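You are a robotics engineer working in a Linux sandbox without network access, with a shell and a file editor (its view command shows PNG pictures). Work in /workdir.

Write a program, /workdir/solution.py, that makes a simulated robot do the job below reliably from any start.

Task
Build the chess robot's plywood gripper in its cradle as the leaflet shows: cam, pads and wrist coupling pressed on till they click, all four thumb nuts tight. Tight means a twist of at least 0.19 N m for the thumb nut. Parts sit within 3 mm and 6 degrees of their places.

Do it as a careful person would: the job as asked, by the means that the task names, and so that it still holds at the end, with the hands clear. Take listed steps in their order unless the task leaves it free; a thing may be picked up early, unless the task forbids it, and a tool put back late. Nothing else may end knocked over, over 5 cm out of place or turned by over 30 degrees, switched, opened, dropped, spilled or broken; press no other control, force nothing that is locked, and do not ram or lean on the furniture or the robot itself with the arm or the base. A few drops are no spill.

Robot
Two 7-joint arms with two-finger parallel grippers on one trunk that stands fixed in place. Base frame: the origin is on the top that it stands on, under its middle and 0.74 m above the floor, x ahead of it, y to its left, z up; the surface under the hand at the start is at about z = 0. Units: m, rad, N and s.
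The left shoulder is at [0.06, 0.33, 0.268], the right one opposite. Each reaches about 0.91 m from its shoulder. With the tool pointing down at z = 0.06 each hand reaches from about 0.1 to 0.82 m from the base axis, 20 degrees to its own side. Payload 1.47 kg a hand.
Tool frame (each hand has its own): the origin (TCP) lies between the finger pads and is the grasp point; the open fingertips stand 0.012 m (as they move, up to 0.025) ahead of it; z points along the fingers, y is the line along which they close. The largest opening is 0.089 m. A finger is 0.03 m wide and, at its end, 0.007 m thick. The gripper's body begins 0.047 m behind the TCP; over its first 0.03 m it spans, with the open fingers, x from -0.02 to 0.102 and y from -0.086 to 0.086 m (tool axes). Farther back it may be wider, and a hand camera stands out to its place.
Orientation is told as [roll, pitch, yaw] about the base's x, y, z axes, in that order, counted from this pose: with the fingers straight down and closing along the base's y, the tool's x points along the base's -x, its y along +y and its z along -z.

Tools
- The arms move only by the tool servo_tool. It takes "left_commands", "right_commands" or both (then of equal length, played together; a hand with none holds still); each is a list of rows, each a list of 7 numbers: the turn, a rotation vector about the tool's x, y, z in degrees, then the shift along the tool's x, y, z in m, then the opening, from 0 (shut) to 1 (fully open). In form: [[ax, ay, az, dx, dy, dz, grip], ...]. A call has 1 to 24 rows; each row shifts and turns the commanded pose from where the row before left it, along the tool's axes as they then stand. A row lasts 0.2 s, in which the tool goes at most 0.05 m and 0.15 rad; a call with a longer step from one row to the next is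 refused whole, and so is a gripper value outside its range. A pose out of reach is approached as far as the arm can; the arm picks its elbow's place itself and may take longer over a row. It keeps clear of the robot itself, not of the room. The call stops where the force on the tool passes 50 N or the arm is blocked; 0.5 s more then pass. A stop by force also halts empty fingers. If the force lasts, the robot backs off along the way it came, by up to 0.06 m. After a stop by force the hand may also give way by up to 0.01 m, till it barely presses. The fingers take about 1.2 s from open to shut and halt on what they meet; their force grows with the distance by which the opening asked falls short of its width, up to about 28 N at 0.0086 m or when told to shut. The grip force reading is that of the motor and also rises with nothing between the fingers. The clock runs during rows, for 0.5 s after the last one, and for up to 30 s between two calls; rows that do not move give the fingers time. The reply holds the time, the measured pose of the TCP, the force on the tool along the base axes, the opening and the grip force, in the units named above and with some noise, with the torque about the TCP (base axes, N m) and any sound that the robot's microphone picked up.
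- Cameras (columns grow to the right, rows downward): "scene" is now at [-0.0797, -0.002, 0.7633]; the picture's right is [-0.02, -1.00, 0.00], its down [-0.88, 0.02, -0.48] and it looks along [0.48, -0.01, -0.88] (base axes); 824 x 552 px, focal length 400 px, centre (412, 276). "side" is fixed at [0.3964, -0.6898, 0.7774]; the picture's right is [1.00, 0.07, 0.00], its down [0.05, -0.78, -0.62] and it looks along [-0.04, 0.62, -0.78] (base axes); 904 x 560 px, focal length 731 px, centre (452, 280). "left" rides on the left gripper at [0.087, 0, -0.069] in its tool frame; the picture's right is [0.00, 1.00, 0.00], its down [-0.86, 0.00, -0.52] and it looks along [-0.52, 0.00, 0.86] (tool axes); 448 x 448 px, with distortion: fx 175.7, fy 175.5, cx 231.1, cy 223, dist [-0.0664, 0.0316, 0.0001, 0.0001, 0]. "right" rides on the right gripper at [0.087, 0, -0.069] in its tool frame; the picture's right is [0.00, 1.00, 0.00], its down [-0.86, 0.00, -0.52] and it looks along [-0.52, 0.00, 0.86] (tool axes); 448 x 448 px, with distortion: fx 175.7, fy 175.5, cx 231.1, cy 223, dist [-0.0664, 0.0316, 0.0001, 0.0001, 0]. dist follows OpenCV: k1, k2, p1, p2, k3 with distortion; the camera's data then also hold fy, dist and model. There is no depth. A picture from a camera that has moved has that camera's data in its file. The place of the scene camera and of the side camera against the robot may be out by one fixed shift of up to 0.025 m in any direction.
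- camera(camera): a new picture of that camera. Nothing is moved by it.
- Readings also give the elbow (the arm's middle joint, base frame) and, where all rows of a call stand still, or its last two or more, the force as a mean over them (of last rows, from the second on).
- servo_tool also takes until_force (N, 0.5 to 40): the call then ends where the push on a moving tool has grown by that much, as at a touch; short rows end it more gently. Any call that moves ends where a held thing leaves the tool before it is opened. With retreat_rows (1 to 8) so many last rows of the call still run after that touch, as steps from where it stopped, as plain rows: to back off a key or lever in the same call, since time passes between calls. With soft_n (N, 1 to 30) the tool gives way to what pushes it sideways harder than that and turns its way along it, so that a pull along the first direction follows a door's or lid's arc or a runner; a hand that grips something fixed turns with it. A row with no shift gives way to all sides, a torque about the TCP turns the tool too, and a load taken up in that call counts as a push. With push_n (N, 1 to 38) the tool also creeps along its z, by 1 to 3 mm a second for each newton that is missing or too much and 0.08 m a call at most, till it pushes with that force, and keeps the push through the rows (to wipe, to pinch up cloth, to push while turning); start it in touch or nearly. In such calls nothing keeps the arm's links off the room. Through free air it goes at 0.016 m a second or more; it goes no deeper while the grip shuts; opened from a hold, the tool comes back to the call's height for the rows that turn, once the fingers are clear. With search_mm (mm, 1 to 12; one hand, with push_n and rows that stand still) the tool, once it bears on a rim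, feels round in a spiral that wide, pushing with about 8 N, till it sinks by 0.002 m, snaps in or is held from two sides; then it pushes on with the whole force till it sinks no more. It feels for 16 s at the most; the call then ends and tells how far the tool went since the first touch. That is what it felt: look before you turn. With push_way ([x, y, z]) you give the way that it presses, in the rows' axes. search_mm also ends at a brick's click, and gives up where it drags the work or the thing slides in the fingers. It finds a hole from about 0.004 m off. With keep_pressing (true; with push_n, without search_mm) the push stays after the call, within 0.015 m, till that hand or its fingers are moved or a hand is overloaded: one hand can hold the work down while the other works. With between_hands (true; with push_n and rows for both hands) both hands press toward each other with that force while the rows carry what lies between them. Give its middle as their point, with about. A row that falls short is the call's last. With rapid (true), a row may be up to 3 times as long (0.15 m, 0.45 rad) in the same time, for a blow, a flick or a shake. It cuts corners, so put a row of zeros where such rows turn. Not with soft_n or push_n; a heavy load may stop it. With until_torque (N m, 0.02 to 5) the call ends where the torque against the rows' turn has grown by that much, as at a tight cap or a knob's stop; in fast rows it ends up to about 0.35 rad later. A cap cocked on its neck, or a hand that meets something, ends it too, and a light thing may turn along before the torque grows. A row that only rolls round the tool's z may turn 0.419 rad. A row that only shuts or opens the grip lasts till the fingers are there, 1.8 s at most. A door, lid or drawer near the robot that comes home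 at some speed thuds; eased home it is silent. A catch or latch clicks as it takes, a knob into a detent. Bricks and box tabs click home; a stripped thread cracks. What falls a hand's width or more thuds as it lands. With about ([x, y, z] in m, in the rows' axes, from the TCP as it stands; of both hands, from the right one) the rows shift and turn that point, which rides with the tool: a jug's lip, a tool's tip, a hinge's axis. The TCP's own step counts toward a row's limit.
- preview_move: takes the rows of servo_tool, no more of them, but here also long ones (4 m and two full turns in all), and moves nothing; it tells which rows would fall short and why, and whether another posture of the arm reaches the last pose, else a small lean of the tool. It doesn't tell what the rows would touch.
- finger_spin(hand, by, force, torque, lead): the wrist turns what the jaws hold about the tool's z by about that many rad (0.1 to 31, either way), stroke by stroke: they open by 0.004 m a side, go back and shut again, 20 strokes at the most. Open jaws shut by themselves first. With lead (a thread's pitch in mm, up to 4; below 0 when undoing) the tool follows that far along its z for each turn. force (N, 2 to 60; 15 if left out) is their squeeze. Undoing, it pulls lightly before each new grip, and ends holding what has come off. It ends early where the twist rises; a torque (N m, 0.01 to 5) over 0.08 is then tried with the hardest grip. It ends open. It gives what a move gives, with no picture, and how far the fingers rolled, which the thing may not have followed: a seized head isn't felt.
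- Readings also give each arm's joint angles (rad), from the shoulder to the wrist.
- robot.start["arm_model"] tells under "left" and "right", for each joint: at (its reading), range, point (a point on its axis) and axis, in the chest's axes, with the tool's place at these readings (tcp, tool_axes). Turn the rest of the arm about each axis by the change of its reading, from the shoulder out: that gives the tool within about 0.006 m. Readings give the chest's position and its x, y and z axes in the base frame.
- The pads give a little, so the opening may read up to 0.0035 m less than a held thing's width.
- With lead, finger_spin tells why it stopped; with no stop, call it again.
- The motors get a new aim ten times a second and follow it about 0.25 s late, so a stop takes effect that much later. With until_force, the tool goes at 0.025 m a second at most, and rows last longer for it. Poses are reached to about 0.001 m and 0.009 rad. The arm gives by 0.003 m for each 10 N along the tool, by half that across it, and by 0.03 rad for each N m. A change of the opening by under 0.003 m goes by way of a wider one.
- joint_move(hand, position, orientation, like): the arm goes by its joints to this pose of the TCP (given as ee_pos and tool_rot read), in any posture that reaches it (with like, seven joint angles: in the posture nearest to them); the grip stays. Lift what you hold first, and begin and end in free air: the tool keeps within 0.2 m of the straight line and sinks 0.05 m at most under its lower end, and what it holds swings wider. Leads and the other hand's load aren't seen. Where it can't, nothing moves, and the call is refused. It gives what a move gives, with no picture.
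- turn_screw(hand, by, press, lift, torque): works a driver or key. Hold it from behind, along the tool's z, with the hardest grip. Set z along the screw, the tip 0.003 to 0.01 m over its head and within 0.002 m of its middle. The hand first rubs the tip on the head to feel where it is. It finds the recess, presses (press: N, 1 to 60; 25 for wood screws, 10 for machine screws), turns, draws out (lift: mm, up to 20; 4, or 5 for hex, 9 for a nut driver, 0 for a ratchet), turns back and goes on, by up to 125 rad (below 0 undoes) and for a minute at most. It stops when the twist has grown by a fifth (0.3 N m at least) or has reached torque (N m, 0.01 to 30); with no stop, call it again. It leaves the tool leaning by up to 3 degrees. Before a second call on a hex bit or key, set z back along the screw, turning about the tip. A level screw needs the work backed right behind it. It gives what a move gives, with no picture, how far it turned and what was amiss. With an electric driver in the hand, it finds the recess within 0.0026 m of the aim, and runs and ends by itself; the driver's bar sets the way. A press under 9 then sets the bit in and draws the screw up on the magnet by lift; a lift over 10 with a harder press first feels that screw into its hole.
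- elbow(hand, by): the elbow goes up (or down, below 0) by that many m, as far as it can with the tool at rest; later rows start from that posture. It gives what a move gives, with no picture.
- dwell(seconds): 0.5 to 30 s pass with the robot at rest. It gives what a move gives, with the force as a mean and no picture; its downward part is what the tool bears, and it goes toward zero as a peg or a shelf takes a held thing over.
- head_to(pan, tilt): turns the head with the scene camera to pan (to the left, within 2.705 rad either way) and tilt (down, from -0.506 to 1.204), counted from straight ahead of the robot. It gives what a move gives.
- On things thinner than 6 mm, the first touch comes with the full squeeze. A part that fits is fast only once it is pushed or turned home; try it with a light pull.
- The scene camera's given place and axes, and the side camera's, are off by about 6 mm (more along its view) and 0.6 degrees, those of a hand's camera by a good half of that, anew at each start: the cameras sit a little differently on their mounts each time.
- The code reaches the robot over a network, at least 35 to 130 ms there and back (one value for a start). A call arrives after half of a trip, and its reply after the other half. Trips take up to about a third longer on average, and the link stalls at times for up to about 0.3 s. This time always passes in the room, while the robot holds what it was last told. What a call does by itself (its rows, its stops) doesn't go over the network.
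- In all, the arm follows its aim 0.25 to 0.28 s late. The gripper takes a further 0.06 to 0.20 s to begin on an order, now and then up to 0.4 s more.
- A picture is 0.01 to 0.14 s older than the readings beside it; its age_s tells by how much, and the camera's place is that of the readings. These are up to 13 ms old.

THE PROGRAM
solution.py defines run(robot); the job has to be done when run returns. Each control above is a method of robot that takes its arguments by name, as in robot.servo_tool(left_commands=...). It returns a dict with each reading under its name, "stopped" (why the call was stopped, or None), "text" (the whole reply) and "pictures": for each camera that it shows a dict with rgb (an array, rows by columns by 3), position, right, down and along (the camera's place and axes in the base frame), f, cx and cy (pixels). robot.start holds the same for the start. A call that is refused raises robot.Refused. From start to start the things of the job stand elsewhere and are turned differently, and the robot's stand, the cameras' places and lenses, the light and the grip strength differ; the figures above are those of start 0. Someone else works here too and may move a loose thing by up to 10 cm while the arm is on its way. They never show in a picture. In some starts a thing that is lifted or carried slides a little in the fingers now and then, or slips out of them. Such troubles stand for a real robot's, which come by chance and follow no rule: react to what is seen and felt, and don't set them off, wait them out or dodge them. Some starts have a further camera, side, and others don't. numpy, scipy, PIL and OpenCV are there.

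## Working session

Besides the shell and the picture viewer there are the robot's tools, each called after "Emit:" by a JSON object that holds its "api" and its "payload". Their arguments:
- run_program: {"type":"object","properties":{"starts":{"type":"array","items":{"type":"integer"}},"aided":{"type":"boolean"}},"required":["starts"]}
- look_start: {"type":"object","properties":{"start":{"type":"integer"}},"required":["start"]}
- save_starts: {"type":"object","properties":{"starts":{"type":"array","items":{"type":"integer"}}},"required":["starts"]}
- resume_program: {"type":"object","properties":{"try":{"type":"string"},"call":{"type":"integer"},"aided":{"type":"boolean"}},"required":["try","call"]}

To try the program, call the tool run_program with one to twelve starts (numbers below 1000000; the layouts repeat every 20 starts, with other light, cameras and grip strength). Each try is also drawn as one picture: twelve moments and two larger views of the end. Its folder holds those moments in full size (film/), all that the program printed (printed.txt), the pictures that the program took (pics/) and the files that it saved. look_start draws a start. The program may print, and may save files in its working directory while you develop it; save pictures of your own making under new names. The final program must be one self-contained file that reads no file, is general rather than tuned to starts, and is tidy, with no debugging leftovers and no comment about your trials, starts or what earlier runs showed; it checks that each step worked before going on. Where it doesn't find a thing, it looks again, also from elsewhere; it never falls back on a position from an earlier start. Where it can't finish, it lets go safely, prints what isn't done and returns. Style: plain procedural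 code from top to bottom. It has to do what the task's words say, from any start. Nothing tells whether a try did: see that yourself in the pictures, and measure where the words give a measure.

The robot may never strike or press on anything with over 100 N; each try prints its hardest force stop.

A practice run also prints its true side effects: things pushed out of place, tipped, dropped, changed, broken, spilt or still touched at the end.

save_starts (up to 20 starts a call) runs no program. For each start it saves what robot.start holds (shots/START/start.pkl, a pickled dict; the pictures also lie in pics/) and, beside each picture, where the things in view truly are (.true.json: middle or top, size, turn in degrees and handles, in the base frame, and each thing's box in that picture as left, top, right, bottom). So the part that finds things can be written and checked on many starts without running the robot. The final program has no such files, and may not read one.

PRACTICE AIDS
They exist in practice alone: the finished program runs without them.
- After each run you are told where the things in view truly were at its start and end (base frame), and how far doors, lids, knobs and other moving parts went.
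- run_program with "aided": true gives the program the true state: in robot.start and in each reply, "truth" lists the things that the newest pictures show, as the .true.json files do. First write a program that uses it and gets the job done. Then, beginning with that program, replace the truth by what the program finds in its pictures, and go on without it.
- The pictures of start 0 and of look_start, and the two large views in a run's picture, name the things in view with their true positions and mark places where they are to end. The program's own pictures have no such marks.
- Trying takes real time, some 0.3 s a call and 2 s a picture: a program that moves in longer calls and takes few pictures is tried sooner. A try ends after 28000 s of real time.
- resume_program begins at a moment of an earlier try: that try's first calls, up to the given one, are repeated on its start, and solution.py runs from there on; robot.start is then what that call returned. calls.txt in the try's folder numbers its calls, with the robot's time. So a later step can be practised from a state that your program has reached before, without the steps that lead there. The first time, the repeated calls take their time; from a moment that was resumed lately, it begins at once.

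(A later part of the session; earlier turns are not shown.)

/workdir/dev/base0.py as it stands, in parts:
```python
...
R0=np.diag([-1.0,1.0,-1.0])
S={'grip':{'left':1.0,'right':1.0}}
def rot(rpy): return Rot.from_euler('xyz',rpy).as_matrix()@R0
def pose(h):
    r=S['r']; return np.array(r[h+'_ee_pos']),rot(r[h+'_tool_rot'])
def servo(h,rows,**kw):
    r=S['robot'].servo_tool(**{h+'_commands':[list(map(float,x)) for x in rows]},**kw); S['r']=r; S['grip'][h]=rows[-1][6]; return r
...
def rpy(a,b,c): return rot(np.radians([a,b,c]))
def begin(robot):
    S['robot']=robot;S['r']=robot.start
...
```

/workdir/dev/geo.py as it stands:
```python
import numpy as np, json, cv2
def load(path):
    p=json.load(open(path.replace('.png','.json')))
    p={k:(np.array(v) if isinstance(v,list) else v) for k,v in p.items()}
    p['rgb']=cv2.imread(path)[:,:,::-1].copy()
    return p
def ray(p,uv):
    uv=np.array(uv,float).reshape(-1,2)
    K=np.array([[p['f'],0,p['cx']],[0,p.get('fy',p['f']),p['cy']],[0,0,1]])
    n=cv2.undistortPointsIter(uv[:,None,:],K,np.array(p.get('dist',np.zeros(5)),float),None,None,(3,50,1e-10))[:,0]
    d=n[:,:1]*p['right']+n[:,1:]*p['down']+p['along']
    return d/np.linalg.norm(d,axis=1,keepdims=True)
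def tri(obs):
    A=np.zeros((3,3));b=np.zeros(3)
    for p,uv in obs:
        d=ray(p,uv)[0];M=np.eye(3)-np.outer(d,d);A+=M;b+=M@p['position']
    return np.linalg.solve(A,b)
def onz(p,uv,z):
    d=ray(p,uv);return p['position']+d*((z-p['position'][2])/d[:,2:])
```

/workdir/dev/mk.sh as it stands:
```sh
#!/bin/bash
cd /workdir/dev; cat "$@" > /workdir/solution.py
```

View /tmp/m.png

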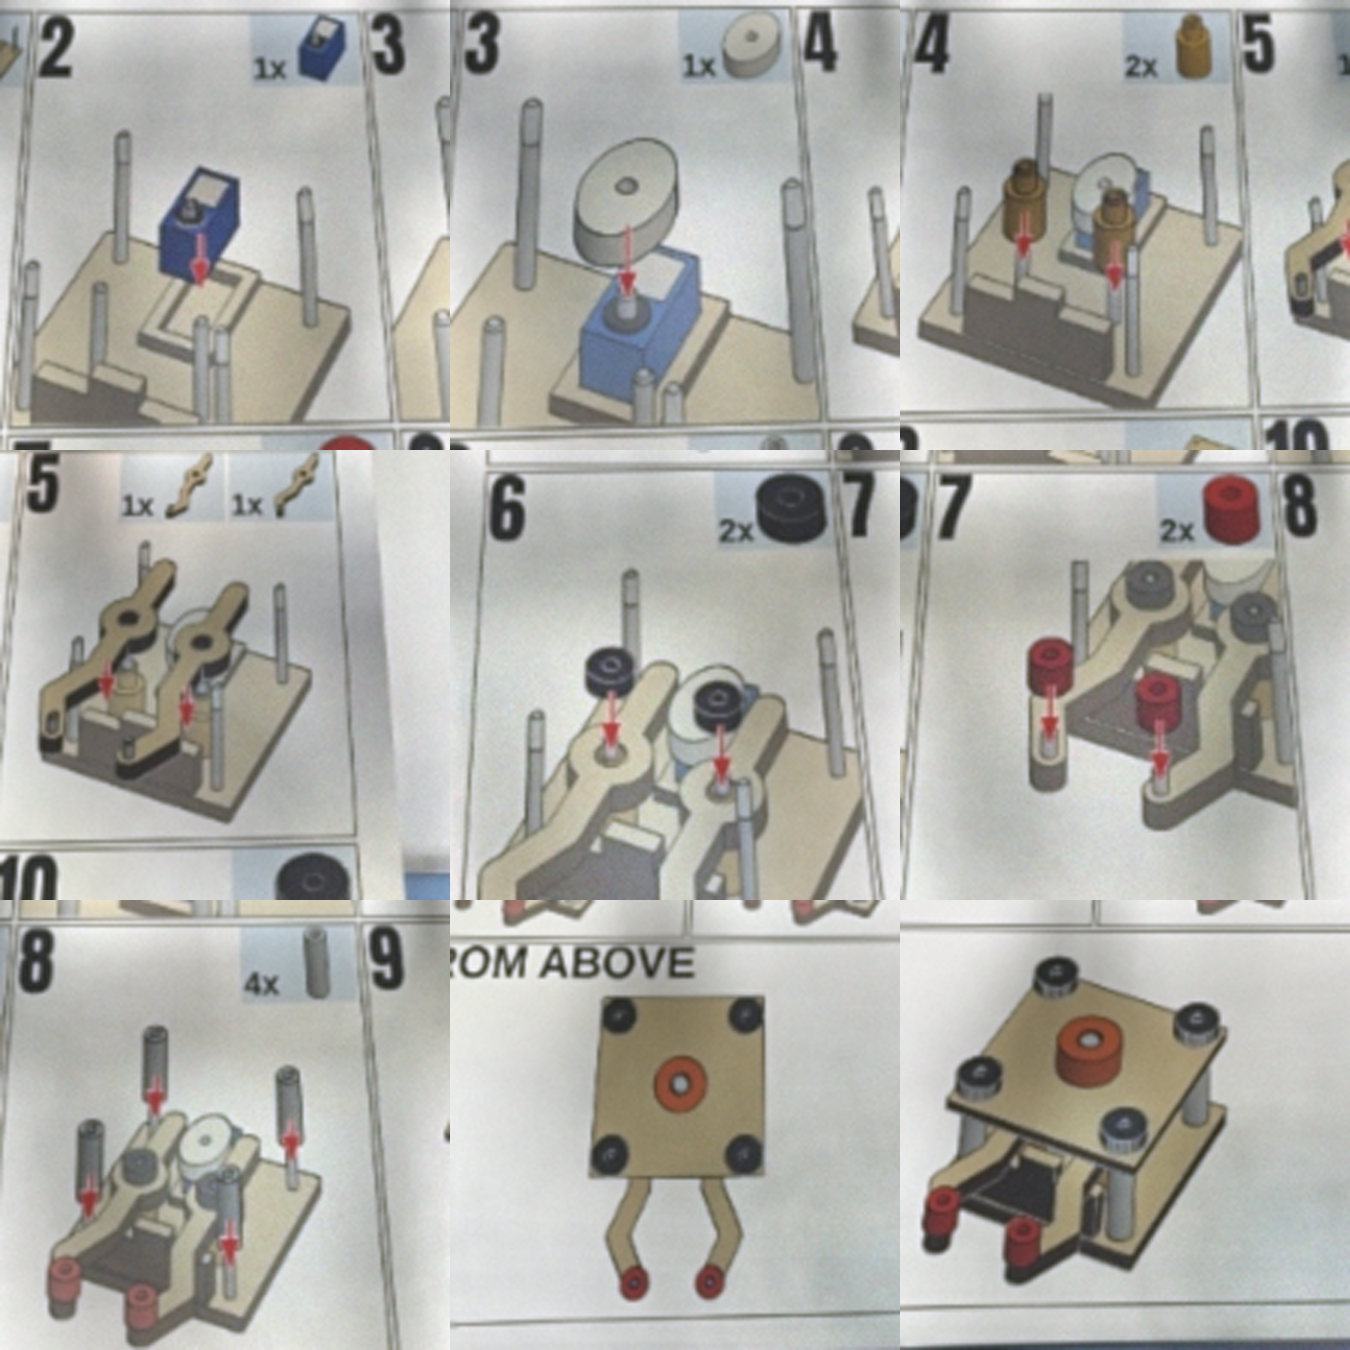

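View /workdir/runs/002_start0/film.png

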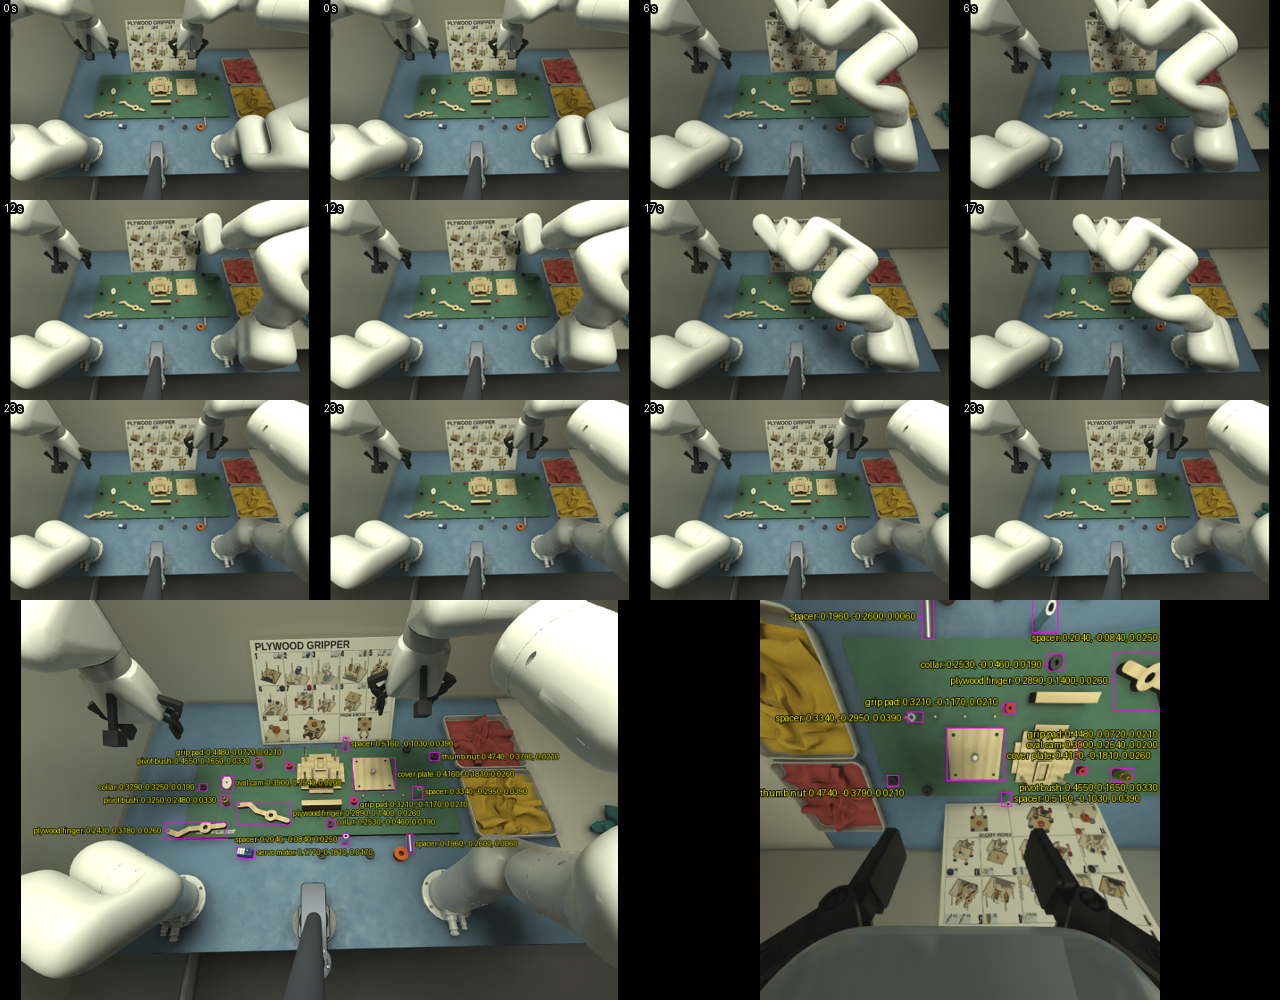

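```bash
cd /workdir/dev; python3 -c "
from geo import *
a=load('../shots/0/pics/000_scene.png')
print(onz(a,[(193,140),(150,250),(658,137),(100,489),(700,475),(584,163),(668,158),(620,300)],0.0).round(3))
import pickle
np.set_printoptions(precision=3,suppress=True,linewidth=200)
for s in range(20):
    d=pickle.load(open(f'../shots/{s}/start.pkl','rb'))
    print(s,d['left_joint angles'],d['left_elbow'],d['right_joint angles'],d['right_elbow'],d['arm_model']['left']['point'][0],d['arm_model']['right']['point'][0])
"; grep -n "allow" ../runs/002_start0/printed.txt; tail -30 ../runs/002_start0/printed.txt | head -3
python3 -c "
import cv2,numpy as np
a=cv2.imread('/workdir/shots/9/pics/000_side.png')[40:400,250:700]
b=cv2.imread('/workdir/shots/8/pics/000_side.png')
c=cv2.imread('/workdir/shots/7/pics/000_scene.png')
a=cv2.resize(a,(700,560))
cv2.imwrite('/tmp/m.png',np.clip(np.hstack([a*1.8,b]),0,255))"
```

```text
[[ 0.772  0.565  0.   ]
 [ 0.423  0.578  0.   ]
 [ 0.754 -0.685  0.   ]
 [-0.055  0.523  0.   ]
 [-0.059 -0.495  0.   ]
 [ 0.664 -0.464  0.   ]
 [ 0.676 -0.687  0.   ]
 [ 0.273 -0.449  0.   ]]
0 [0.646, -0.429, -0.293, 2.244, -0.126, 1.312, -2.731] [0.0077, 0.3865, 0.5547] [1.457, -0.295, -0.911, 2.142, -0.25, 1.194, -2.48] [0.0938, -0.3875, 0.5594] [0.06, 0.33, 0.0] [0.06, -0.33, 0.0]
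1 [0.686, -0.571, -0.37, 2.283, -0.199, 1.401, -2.737] [-0.0185, 0.4193, 0.5392] [0.846, -0.312, -0.195, 2.077, -0.061, 1.372, -2.468] [0.0384, -0.3692, 0.5622] [0.06, 0.33, 0.0] [0.06, -0.33, 0.0]
2 [-0.744, -0.634, 0.454, 2.293, 0.265, 1.436, 2.737] [-0.0208, 0.2219, 0.5321] [0.143, 0.14, 0.463, 1.543, -0.063, 1.475, -2.532] [0.1447, -0.2963, 0.5514] [0.06, 0.33, 0.0] [0.06, -0.33, 0.0]
3 [0.789, -0.574, -0.237, 2.218, -0.129, 1.484, -2.541] [-0.0126, 0.4197, 0.5417] [1.037, -0.36, -0.363, 2.1, -0.127, 1.381, -2.423] [0.0468, -0.3885, 0.5608] [0.06, 0.33, 0.0] [0.06, -0.33, 0.0]
4 [0.656, -0.627, -0.162, 2.201, -0.096, 1.562, -2.618] [-0.0387, 0.4137, 0.5377] [0.459, -0.045, 0.094, 1.944, 0.005, 1.243, -2.59] [0.0924, -0.3105, 0.5627] [0.06, 0.33, 0.0] [0.06, -0.33, 0.0]
5 [0.813, -0.572, -0.25, 2.169, -0.134, 1.531, -2.534] [-0.0113, 0.4251, 0.5431] [1.086, -0.581, -0.426, 2.138, -0.229, 1.543, -2.412] [0.0238, -0.4461, 0.5373] [0.06, 0.33, 0.0] [0.06, -0.33, 0.0]
6 [0.346, -0.454, -0.075, 2.332, -0.035, 1.264, -2.854] [-0.0152, 0.3627, 0.554] [0.628, -0.18, 0.056, 1.874, 0.01, 1.447, -2.459] [0.0575, -0.3298, 0.5648] [0.06, 0.33, 0.0] [0.06, -0.33, 0.0]
7 [0.536, -0.497, -0.246, 2.332, -0.122, 1.297, -2.791] [-0.0164, 0.3884, 0.552] [0.524, -0.091, -0.005, 2.035, 0.0, 1.196, -2.623] [0.0834, -0.316, 0.5631] [0.06, 0.33, 0.0] [0.06, -0.33, 0.0]
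8 [0.648, -0.422, -0.288, 2.224, -0.12, 1.326, -2.73] [0.0106, 0.3869, 0.553] [1.454, -0.356, -0.911, 2.168, -0.298, 1.213, -2.459] [0.0935, -0.4044, 0.5559] [0.06, 0.33, 0.0] [0.06, -0.33, 0.0]
9 [-1.141, -0.302, 0.756, 2.096, 0.215, 1.276, 2.669] [0.0737, 0.269, 0.5613] [0.63, -0.159, 0.07, 1.904, 0.01, 1.396, -2.443] [0.0609, -0.3249, 0.5668] [0.06, 0.33, 0.0] [0.06, -0.33, 0.0]
10 [1.241, -0.337, -0.836, 2.032, -0.253, 1.347, -2.651] [0.0761, 0.4008, 0.556] [0.906, -0.314, -0.241, 1.962, -0.073, 1.485, -2.459] [0.0438, -0.3739, 0.5618] [0.06, 0.33, 0.0] [0.06, -0.33, 0.0]
11 [0.634, -0.469, -0.305, 2.304, -0.143, 1.292, -2.744] [-0.0022, 0.3948, 0.5533] [1.047, -0.438, -0.384, 2.103, -0.161, 1.45, -2.426] [0.0374, -0.4071, 0.5554] [0.06, 0.33, 0.0] [0.06, -0.33, 0.0]
12 [0.621, -0.586, -0.328, 2.265, -0.18, 1.44, -2.772] [-0.0267, 0.4131, 0.5381] [0.724, -0.133, -0.216, 2.033, -0.03, 1.239, -2.623] [0.0771, -0.3302, 0.566] [0.06, 0.33, 0.0] [0.06, -0.33, 0.0]
13 [0.944, -0.445, -0.648, 2.068, -0.265, 1.442, -2.761] [0.0336, 0.4214, 0.551] [0.394, -0.024, 0.068, 1.948, 0.002, 1.216, -2.679] [0.101, -0.3065, 0.5627] [0.06, 0.33, 0.0] [0.06, -0.33, 0.0]
14 [1.077, -0.628, -0.436, 2.229, -0.251, 1.497, -2.407] [0.0153, 0.4563, 0.5344] [1.025, -0.475, -0.374, 2.115, -0.168, 1.473, -2.436] [0.0298, -0.4177, 0.5481] [0.06, 0.33, 0.0] [0.06, -0.33, 0.0]
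15 [-0.773, -0.374, 0.215, 2.162, 0.08, 1.346, 2.552] [0.0266, 0.2811, 0.5584] [0.599, 0.194, 0.136, 1.597, -0.026, 1.353, -2.403] [0.1448, -0.2643, 0.5447] [0.06, 0.33, 0.0] [0.06, -0.33, 0.0]
16 [0.511, -0.473, 0.002, 2.225, 0.0, 1.389, -2.628] [-0.0173, 0.3702, 0.5532] [0.805, -0.274, -0.143, 1.97, -0.038, 1.442, -2.47] [0.0438, -0.3588, 0.5618] [0.06, 0.33, 0.0] [0.06, -0.33, 0.0]
17 [1.194, -0.333, -0.787, 2.004, -0.237, 1.382, -2.662] [0.0693, 0.3992, 0.5544] [0.867, -0.323, -0.218, 2.115, -0.072, 1.342, -2.464] [0.0389, -0.3695, 0.5635] [0.06, 0.33, 0.0] [0.06, -0.33, 0.0]
18 [1.426, -0.665, -0.897, 2.29, -0.518, 1.339, -2.363] [0.0777, 0.4873, 0.5213] [0.785, -0.255, -0.12, 2.063, -0.031, 1.333, -2.464] [0.0492, -0.3492, 0.5647] [0.06, 0.33, 0.0] [0.06, -0.33, 0.0]
19 [-0.913, -0.592, 0.6, 2.155, 0.321, 1.497, 2.721] [0.0054, 0.212, 0.5347] [0.443, 0.113, 0.236, 1.656, -0.026, 1.375, -2.457] [0.1298, -0.2834, 0.5539] [0.06, 0.33, 0.0] [0.06, -0.33, 0.0]
20:left joints allow a turn about the tool's z of: [1.571, -6.283]
head pan, tilt: [-0.024, 1.066]
stops so far: 1
stopped in row 5 (left hand): the arm was blocked (forearm on something outside); the commanded pose is now the measured one [] 2.102985382080078[ WARN:0@0.306] global loadsave.cpp:1063 imwrite_ Unsupported depth image for selected encoder is fallbacked to CV_8U.
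```

View /tmp/m.png

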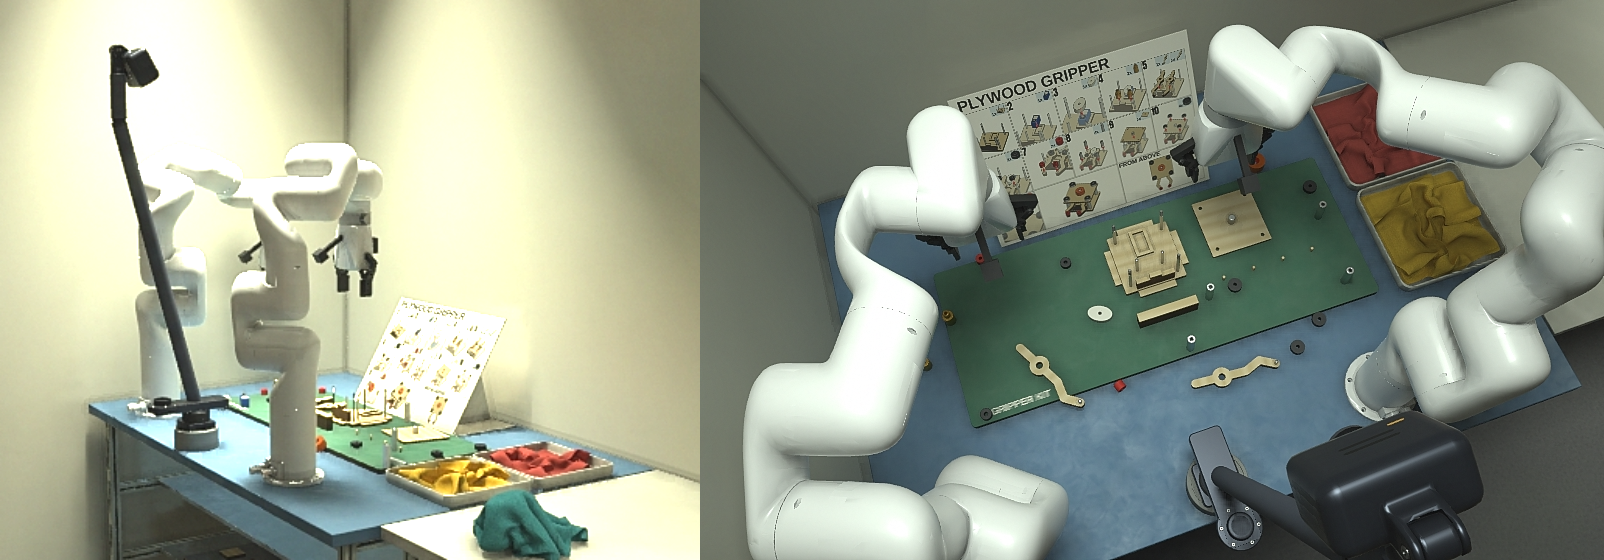

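```bash
cd /workdir/dev
python3 -c "
import pickle,glob,numpy as np
from base0 import *
np.set_printoptions(precision=4,suppress=True,linewidth=200)
for s in range(6):
    d=pickle.load(open(f'../shots/{s}/start.pkl','rb'))
    for h in ('left','right'):
        p=d['pictures'][h];R=rot(d[h+'_tool_rot'])
        print(s,h,R.T@(p['position']-d[h+'_ee_pos']),R.T@p['along'],R.T@p['right'])
import re
L=open('../runs/002_start0/printed.txt').read().split('\n')
L=[l for l in L if re.match(r'\[ ?0\.\d+ .*None',l)]
for l,f in zip(L,sorted(glob.glob('../runs/002_start0/leaf*.pkl'))):
    a=re.findall(r'\[[^\]]*\]',l);e=np.array(eval(a[1]));R=rot(eval(a[2]))
    p=pickle.load(open(f,'rb'))['pictures']['right']
    print(R.T@(p['position']-e),R.T@p['along'],R.T@p['right'],p['age_s'])
"

```

```text
0 left [ 0.086   0.0004 -0.0696] [-0.5173 -0.0005  0.8558] [-0.0008  1.      0.0001]
0 right [ 0.0862 -0.0001 -0.0686] [-0.5174 -0.0008  0.8558] [-0.0011  1.      0.0002]
1 left [ 0.087  -0.0013 -0.0696] [-0.5172  0.0004  0.8559] [ 0.      1.     -0.0004]
1 right [ 0.0868 -0.0003 -0.069 ] [-0.5174  0.0005  0.8558] [ 0.      1.     -0.0006]
2 left [ 0.0862 -0.0014 -0.0695] [-0.5183 -0.0009  0.8552] [-0.0007  1.      0.0006]
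2 right [ 0.0865 -0.0006 -0.0685] [-0.5186 -0.0005  0.855 ] [-0.0007  1.      0.0002]
3 left [ 0.0873 -0.0012 -0.0694] [-0.5171  0.0006  0.8559] [-0.0007  1.     -0.0011]
3 right [ 0.0867 -0.0005 -0.0687] [-0.5163 -0.0003  0.8564] [-0.0025  1.     -0.0011]
4 left [ 0.087   0.0014 -0.0695] [-0.5166 -0.0002  0.8562] [-0.0013  1.     -0.0005]
4 right [ 0.0866  0.0007 -0.0686] [-0.5165 -0.0001  0.8563] [-0.0013  1.     -0.0007]
5 left [ 0.0868  0.0006 -0.0695] [-0.5174  0.0004  0.8557] [0.0014 1.     0.0004]
5 right [ 0.0866  0.0002 -0.0689] [-0.5175  0.0004  0.8557] [0.0015 1.     0.0004]
[ 0.0874  0.0005 -0.0683] [-0.5177 -0.002   0.8555] [-0.0012  1.      0.0018] 0.137
[ 0.0863 -0.0004 -0.0684] [-0.5175 -0.0008  0.8556] [-0.0011  1.      0.0003] 0.113
[ 0.0867  0.0006 -0.0688] [-0.5169 -0.0032  0.8561] [-0.002   1.      0.0026] 0.116
[ 0.0865 -0.0004 -0.0684] [-0.5174 -0.0033  0.8558] [-0.0024  1.      0.0024] 0.136
[ 0.0866  0.0002 -0.0687] [-0.5165 -0.0011  0.8564] [-0.001   1.      0.0007] 0.129
[ 0.0869  0.0002 -0.0684] [-0.5169 -0.0025  0.856 ] [-0.0014  1.      0.0022] 0.116
[ 0.0867  0.0006 -0.0687] [-0.5167 -0.0017  0.8561] [-0.0009  1.      0.0013] 0.125
[ 0.0866  0.0001 -0.0688] [-0.5183 -0.0019  0.8552] [-0.0013  1.      0.0014] 0.119
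[ 0.0865  0.0001 -0.0687] [-0.5172 -0.0009  0.8559] [-0.0009  1.      0.0006] 0.122
[ 0.0869 -0.0002 -0.0684] [-0.5177  0.0004  0.8556] [-0.0007  1.     -0.0008] 0.108
[ 0.087   0.0001 -0.0685] [-0.5182 -0.0025  0.8553] [-0.0017  1.      0.0019] 0.135
[ 0.0866 -0.0006 -0.0683] [-0.5176 -0.0035  0.8556] [-0.0026  1.      0.0026] 0.131
[ 0.0864  0.0003 -0.0686] [-0.5182 -0.0034  0.8553] [-0.0018  1.      0.0028] 0.108
```

```bash
cd /workdir/dev; cat >> base0.py <<'EOF'
def fk(h,q):
    m=S['robot'].start['arm_model'][h]; c=np.array(S['robot'].start['chest position'])
    R=np.eye(3);t=c.copy();P=[];A=[]
    for i in range(7):
        a=np.array(m['axis'][i]);a=a/np.linalg.norm(a);pt=np.array(m['point'][i])
        P.append(R@pt+t);A.append(R@a)
        Ri=Rot.from_rotvec(a*(q[i]-m['at'][i])).as_matrix()
        t=t+R@(pt-Ri@pt);R=R@Ri
    return R@np.array(m['tcp'])+t,R@np.array(m['tool_axes']).T,np.array(P),np.array(A)
def ik(h,p,R,q3):
    sg=1 if h=='right' else -1
    b=np.array([0.06,-0.33*sg]); az=np.arctan2(p[1]-b[1],p[0]-b[0])
    yaw=np.arctan2(-R[1,0],-R[0,0])
    q=np.array([sg*az-q3,0.0,q3,1.9,0,1.2,(sg*(az-yaw))%(2*np.pi)-np.pi])
    free=[0,1,3,4,5,6]
    for it in range(60):
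        pp,RR,P,A=fk(h,q)
        e=np.r_[p-pp,0.3*Rot.from_matrix(R@RR.T).as_rotvec()]
        if np.linalg.norm(e)<1e-4:
            q[6]=(q[6]+np.pi)%(2*np.pi)-np.pi
            return q
        J=np.vstack([np.cross(A,pp-P).T,0.3*A.T])[:,free]
        d=np.linalg.solve(J.T@J+1e-4*np.eye(6),J.T@e); q[free]+=d*min(1,0.4/np.abs(d).max())
def jgo(h,p,R,q3=None):
    best=None
    for q3 in ([0,0.3,0.6,-0.3,0.9,-0.6] if q3 is None else [q3]):
        q=ik(h,np.array(p,float),R,q3)
        if q is None or abs(q[6])>2.95: continue
        _,_,P,A=fk(h,q)
        y=(P[3]+0.11*A[3])[1]+0.06
        c=abs(q3)*0.02+(max(0,y-0.5) if h=='left' else 0)
        if best is None or c<best[0]: best=(c,q)
    if best is None: print('no ik',h,p); return None
    try:
        r=S['robot'].joint_move(hand=h,position=list(map(float,p)),orientation=list(map(float,Rot.from_matrix(R@R0).as_euler('xyz'))),like=list(map(float,best[1])))
    except S['robot'].Refused as e:
        print('refused',e); return None
    S['r']=r
    if r['stopped']: print('STOP',r['stopped'])
    return r
CAM=np.array([0.087,0,-0.069])
def view_pose(target,dist,yaw,lean,row=130):
    R=rpy(0,0,yaw)@Rot.from_rotvec([0,np.radians(lean),0]).as_matrix()
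    a=np.radians(31.15)-np.arctan((223-row)/175.5)
    d=R@np.array([-np.sin(a),0,np.cos(a)])
    return np.array(target)-d*dist-R@CAM,R
def snap(h,name):
    S['r']=S['robot'].dwell(seconds=0.5)
    r=S['robot'].camera(camera=h)
    r['state']={k:v for k,v in S['r'].items() if k not in('pictures','truth')}
    pickle.dump(r,open(name+'.pkl','wb'))
    return r
EOF
cat > e2.py <<'EOF'
def st(tag,h='right'):
    r=S['r']; print(tag,r['clock'],r[h+'_ee_pos'],r[h+'_tool_rot'],r[h+'_contact_force'],r[h+'_joint angles'])
def run(robot):
    begin(robot)
    t=time.time(); r=jgo('left',[0.38,0.33,0.3],rpy(0,0,90)); print(r['text'][-300:],time.time()-t); st('L','left')
    t=time.time(); r=jgo('right',[0.42,-0.05,0.22],rpy(0,0,0)); print(time.time()-t); st('j')
    for i in range(3): S['r']=robot.dwell(seconds=0.5); st('dwell')
    for d in ([0.03,0,0],[0,0.03,0],[-0.001,0,0],[-0.0005,0,0],[0,-0.0005,0],[0,0,0.0005],[0.0003,0,0],[0,0,-0.03]):
        p,R=pose('right'); t=time.time(); servo('right',[[0,0,0,*(R.T@d),1]]); st('d%s %.2f'%(d,time.time()-t))
        t=time.time();S['r']=robot.dwell(seconds=0.5); st('  dwell %.2f'%(time.time()-t))
    k=0
    for yaw,lean,dist in [(0,0,.19),(0,-20,.2),(0,-40,.22),(0,15,.2),(-45,-20,.2),(-90,0,.19),(-90,-25,.2),(-90,-45,.24),(-135,-10,.2),(-180,0,.2),(-225,-10,.2),(-270,0,.19),(-270,-25,.2),(-270,-45,.24)]:
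        p,R=view_pose([0.41,-0.02,0.05],dist+0.02,yaw,lean,row=140)
        print(k,p.round(3))
        if p[2]<0.14: p[2]=0.14
        if jgo('right',p,R): snap('right','cr%02d'%k)
        k+=1
EOF
./mk.sh base0.py e2.py; python3 -c "
from base0 import *
np.set_printoptions(precision=3,suppress=True,linewidth=200)
class Rb: start=pickle.load(open('../shots/0/start.pkl','rb'))
begin(Rb)
p,R,P,A=fk('left',[0.473, -0.716, -0.321, 2.423, -0.215, 1.41, -2.88]);print(p,R,P,A,sep='\n')
for yaw,lean in [(0,0),(0,-20),(0,20)]: print(view_pose([0.41,-0.02,0.05],0.2,yaw,lean))
print(ik('left',np.array([0.38,0.33,0.3]),rpy(0,0,90),0.3))
"
```

```text
[0.347 0.322 0.296]
[[-1.     0.     0.003]
 [ 0.     1.     0.003]
 [-0.003  0.003 -1.   ]]
[[ 0.06   0.33   0.268]
 [ 0.06   0.33   0.268]
 [-0.111  0.418  0.489]
 [-0.07   0.415  0.522]
 [ 0.272  0.341  0.542]
 [ 0.272  0.341  0.542]
 [ 0.346  0.321  0.446]]
[[ 0.     0.    -1.   ]
 [ 0.456  0.89   0.   ]
 [ 0.584 -0.299 -0.755]
 [ 0.22   0.953 -0.207]
 [-0.954  0.255  0.158]
 [ 0.259  0.966  0.004]
 [-0.003 -0.003  1.   ]]
(array([ 0.486, -0.02 ,  0.181]), array([[-1.,  0.,  0.],
       [ 0.,  1.,  0.],
       [ 0.,  0., -1.]]))
(array([ 0.436, -0.02 ,  0.199]), array([[-0.94 ,  0.   ,  0.342],
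       [ 0.   ,  1.   ,  0.   ],
       [-0.342,  0.   , -0.94 ]]))
(array([ 0.526, -0.02 ,  0.147]), array([[-0.94 ,  0.   , -0.342],
       [ 0.   ,  1.   ,  0.   ],
       [ 0.342,  0.   , -0.94 ]]))
[-0.388 -0.576  0.3    2.332  0.165  1.368 -1.739]
```

Emit:
{"api": "run_program", "payload": {"starts": [0], "aided": true}}

```text
start 0: the program ran to its end; ended at 56 s after 61 calls; force stops 0; side effects: none; picture: runs/003_start0/film.png
truly, at the start (base frame, m): servo motor middle [0.177, 0.181, 0.017], turned -5.0 degrees; pivot bush middle [0.325, 0.248, 0.033], turned 126.0 degrees; plywood finger middle [0.289, 0.14, 0.026], turned 160.0 degrees; collar middle [0.253, -0.046, 0.019], turned -85.0 degrees; pivot bush middle [0.455, 0.165, 0.033], turned -146.0 degrees; plywood finger middle [0.243, 0.318, 0.026], turned -174.0 degrees; collar middle [0.379, 0.325, 0.019], turned 1.0 degrees; spacer middle [0.516, -0.103, 0.039], turned 42.0 degrees; spacer middle [0.196, -0.26, 0.006], turned -96.0 degrees; spacer middle [0.334, -0.295, 0.039], turned 91.0 degrees; spacer middle [0.204, -0.084, 0.025], turned -119.0 degrees; cover plate middle [0.416, -0.181, 0.026], turned -179.0 degrees; oval cam middle [0.39, 0.254, 0.02], turned -80.0 degrees; grip pad middle [0.448, 0.072, 0.021], turned -114.0 degrees; grip pad middle [0.321, -0.117, 0.021], turned 136.0 degrees; thumb nut middle [0.474, -0.379, 0.021], turned -131.0 degrees
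truly, at the end (base frame, m): servo motor middle [0.177, 0.181, 0.017], turned -5.0 degrees; pivot bush middle [0.325, 0.248, 0.033], turned 126.0 degrees; plywood finger middle [0.289, 0.14, 0.026], turned 160.0 degrees; collar middle [0.253, -0.046, 0.019], turned -85.0 degrees; pivot bush middle [0.455, 0.165, 0.033], turned -146.0 degrees; plywood finger middle [0.243, 0.318, 0.026], turned -174.0 degrees; collar middle [0.379, 0.325, 0.019], turned 1.0 degrees; spacer middle [0.516, -0.103, 0.039], turned 42.0 degrees; spacer middle [0.196, -0.26, 0.006], turned -96.0 degrees; spacer middle [0.334, -0.295, 0.039], turned 91.0 degrees; spacer middle [0.204, -0.084, 0.025], turned -119.0 degrees; cover plate middle [0.416, -0.181, 0.026], turned -179.0 degrees; oval cam middle [0.39, 0.254, 0.02], turned -80.0 degrees; grip pad middle [0.448, 0.072, 0.021], turned -114.0 degrees; grip pad middle [0.321, -0.117, 0.021], turned 136.0 degrees; thumb nut middle [0.474, -0.379, 0.021], turned -131.0 degrees
 -0.052, 2.018, 0.0, 1.084, -2.524]
  dwell 0.92 8.9 [0.4497, -0.051, 0.2197] [-0.002, -0.004, 0.003] [-0.3, 0.2, 0.1] [0.674, 0.04, -0.052, 2.019, -0.002, 1.08, -2.522]
d[0, 0.03, 0] 0.84 9.7 [0.4504, -0.0202, 0.2198] [-0.002, -0.004, 0.002] [-0.4, 0.0, 0.2] [0.696, 0.101, -0.024, 1.943, -0.002, 1.094, -2.471]
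  dwell 0.87 10.7 [0.4498, -0.02, 0.22] [-0.002, -0.004, 0.003] [0.0, -1.1, -0.1] [0.696, 0.099, -0.024, 1.946, 0.0, 1.094, -2.473]
d[-0.001, 0, 0] 0.68 11.4 [0.4487, -0.0201, 0.2197] [-0.002, -0.004, 0.003] [0.4, 0.2, 0.4] [0.696, 0.098, -0.023, 1.95, 0.0, 1.093, -2.471]
  dwell 1.51 12.5 [0.4487, -0.0202, 0.2197] [-0.002, -0.004, 0.003] [0.2, -0.5, 0.4] [0.696, 0.098, -0.023, 1.95, 0.0, 1.093, -2.471]
d[-0.0005, 0, 0] 0.65 13.2 [0.4479, -0.0199, 0.2198] [-0.002, -0.004, 0.003] [0.0, -1.2, 0.7] [0.698, 0.096, -0.023, 1.953, -0.002, 1.093, -2.47]
  dwell 0.85 14.3 [0.448, -0.02, 0.2198] [-0.002, -0.004, 0.003] [-0.1, 0.2, 0.7] [0.696, 0.096, -0.023, 1.953, -0.002, 1.093, -2.47]
d[0, -0.0005, 0] 0.70 15.1 [0.4489, -0.0213, 0.2198] [-0.002, -0.004, 0.003] [-1.5, 0.3, -0.4] [0.695, 0.096, -0.024, 1.951, 0.0, 1.093, -2.473]
  dwell 0.86 16.1 [0.4488, -0.0212, 0.2197] [-0.002, -0.004, 0.003] [-0.4, -0.2, 0.2] [0.695, 0.096, -0.024, 1.951, 0.0, 1.093, -2.473]
d[0, 0, 0.0005] 0.71 16.9 [0.448, -0.0198, 0.2208] [-0.002, -0.004, 0.003] [0.3, -0.2, -0.6] [0.696, 0.094, -0.023, 1.95, -0.002, 1.094, -2.47]
  dwell 1.57 17.9 [0.4481, -0.02, 0.2207] [-0.002, -0.004, 0.003] [0.6, 0.5, -0.1] [0.696, 0.094, -0.023, 1.95, -0.002, 1.094, -2.47]
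d[0.0003, 0, 0] 0.70 18.7 [0.4489, -0.0214, 0.2206] [-0.002, -0.004, 0.003] [-0.8, 0.5, -0.4] [0.695, 0.094, -0.024, 1.95, 0.0, 1.094, -2.473]
  dwell 0.86 19.7 [0.4489, -0.0213, 0.2206] [-0.002, -0.004, 0.003] [0.0, 0.5, 1.5] [0.695, 0.094, -0.023, 1.95, 0.0, 1.094, -2.473]
d[0, 0, -0.03] 0.75 20.5 [0.4488, -0.0214, 0.1916] [-0.002, -0.004, 0.003] [-0.7, 0.7, 0.2] [0.691, 0.122, -0.019, 2.004, 0.0, 1.016, -2.473]
  dwell 0.83 21.5 [0.4486, -0.0213, 0.191] [-0.002, -0.004, 0.003] [0.2, 0.6, 0.1] [0.691, 0.122, -0.019, 2.004, 0.0, 1.014, -2.473]
0 [ 0.476 -0.02   0.19 ]
1 [ 0.419 -0.02   0.213]
2 [ 0.349 -0.02   0.22 ]
3 [ 0.511 -0.02   0.178]
4 [ 0.417 -0.027  0.213]
5 [ 0.41  -0.086  0.19 ]
6 [ 0.41  -0.015  0.213]
7 [0.41  0.071 0.227]
refused it found no way there; nothing moved
8 [ 0.383 -0.047  0.209]
9 [ 0.345 -0.02   0.2  ]
10 [0.383 0.007 0.209]
11 [0.41  0.046 0.19 ]
12 [ 0.41  -0.025  0.213]
13 [ 0.41  -0.111  0.227]
```

```bash
cd /workdir; d=$(ls -d runs/* | tail -1); echo $d; python3 -c "
import pickle,cv2,numpy as np,glob
fs=sorted(glob.glob('$d/cr*.pkl'))
ims=[np.rot90(pickle.load(open(f,'rb'))['pictures']['right']['rgb'],2)[100:,:,::-1] for f in fs]
print(fs)
while len(ims)<16: ims.append(ims[0]*0)
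cv2.imwrite('/tmp/m.png',np.vstack([np.hstack(ims[i:i+4]) for i in range(0,16,4)]))
"; head -24 $d/printed.txt
```

```text
runs/003_start0
['runs/003_start0/cr00.pkl', 'runs/003_start0/cr01.pkl', 'runs/003_start0/cr02.pkl', 'runs/003_start0/cr03.pkl', 'runs/003_start0/cr04.pkl', 'runs/003_start0/cr05.pkl', 'runs/003_start0/cr06.pkl', 'runs/003_start0/cr08.pkl', 'runs/003_start0/cr09.pkl', 'runs/003_start0/cr10.pkl', 'runs/003_start0/cr11.pkl', 'runs/003_start0/cr12.pkl', 'runs/003_start0/cr13.pkl']
 -0.03, 0.04]
right_opening: 0.0887
right_grip_force: 0.0
right_joint angles: [1.457, -0.293, -0.911, 2.142, -0.248, 1.194, -2.48]
right_elbow: [0.0938, -0.3875, 0.5594]
chest position: [0.0, 0.0, 0.2679]
chest axes: [[1.0, 0.0, 0.0], [0.0, 1.0, 0.0], [0.0, 0.0, 1.0]]
head pan, tilt: [-0.024, 1.066] 2.25144100189209
L 2.1 [0.3799, 0.3305, 0.3005] [-0.002, -0.001, 1.572] [0.7, 0.6, 0.2] [0.026, -0.548, -0.019, 2.337, -0.014, 1.351, -1.557]
1.8017592430114746
j 3.9 [0.4202, -0.0496, 0.22] [-0.002, -0.004, 0.003] [-0.2, 1.1, 0.3] [0.695, -0.035, -0.031, 2.105, -0.005, 1.07, -2.478]
dwell 5.0 [0.42, -0.05, 0.2199] [-0.002, -0.004, 0.003] [-0.1, -0.4, -1.1] [0.696, -0.037, -0.033, 2.108, -0.005, 1.068, -2.48]
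dwell 6.0 [0.4201, -0.05, 0.2199] [-0.002, -0.004, 0.003] [0.0, 0.0, -0.2] [0.696, -0.037, -0.033, 2.107, -0.005, 1.068, -2.48]
dwell 7.1 [0.4201, -0.05, 0.2199] [-0.002, -0.004, 0.003] [0.6, 0.3, -0.7] [0.696, -0.037, -0.033, 2.107, -0.005, 1.068, -2.48]
d[0.03, 0, 0] 0.84 7.8 [0.45, -0.051, 0.2201] [-0.002, -0.002, 0.003] [-0.7, 0.7, -0.6] [0.672, 0.04, -0.052, 2.018, 0.0, 1.084, -2.524]
  dwell 0.92 8.9 [0.4497, -0.051, 0.2197] [-0.002, -0.004, 0.003] [-0.3, 0.2, 0.1] [0.674, 0.04, -0.052, 2.019, -0.002, 1.08, -2.522]
d[0, 0.03, 0] 0.84 9.7 [0.4504, -0.0202, 0.2198] [-0.002, -0.004, 0.002] [-0.4, 0.0, 0.2] [0.696, 0.101, -0.024, 1.943, -0.002, 1.094, -2.471]
  dwell 0.87 10.7 [0.4498, -0.02, 0.22] [-0.002, -0.004, 0.003] [0.0, -1.1, -0.1] [0.696, 0.099, -0.024, 1.946, 0.0, 1.094, -2.473]
d[-0.001, 0, 0] 0.68 11.4 [0.4487, -0.0201, 0.2197] [-0.002, -0.004, 0.003] [0.4, 0.2, 0.4] [0.696, 0.098, -0.023, 1.95, 0.0, 1.093, -2.471]
  dwell 1.51 12.5 [0.4487, -0.0202, 0.2197] [-0.002, -0.004, 0.003] [0.2, -0.5, 0.4] [0.696, 0.098, -0.023, 1.95, 0.0, 1.093, -2.471]
d[-0.0005, 0, 0] 0.65 13.2 [0.4479, -0.0199, 0.2198] [-0.002, -0.004, 0.003] [0.0, -1.2, 0.7] [0.698, 0.096, -0.023, 1.953, -0.002, 1.093, -2.47]
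  dwell 0.85 14.3 [0.448, -0.02, 0.2198] [-0.002, -0.004, 0.003] [-0.1, 0.2, 0.7] [0.696, 0.096, -0.023, 1.953, -0.002, 1.093, -2.47]
d[0, -0.0005, 0] 0.70 15.1 [0.4489, -0.0213, 0.2198] [-0.002, -0.004, 0.003] [-1.5, 0.3, -0.4] [0.695, 0.096, -0.024, 1.951, 0.0, 1.093, -2.473]
  dwell 0.86 16.1 [0.4488, -0.0212, 0.2197] [-0.002, -0.004, 0.003] [-0.4, -0.2, 0.2] [0.695, 0.096, -0.024, 1.951, 0.0, 1.093, -2.473]
```

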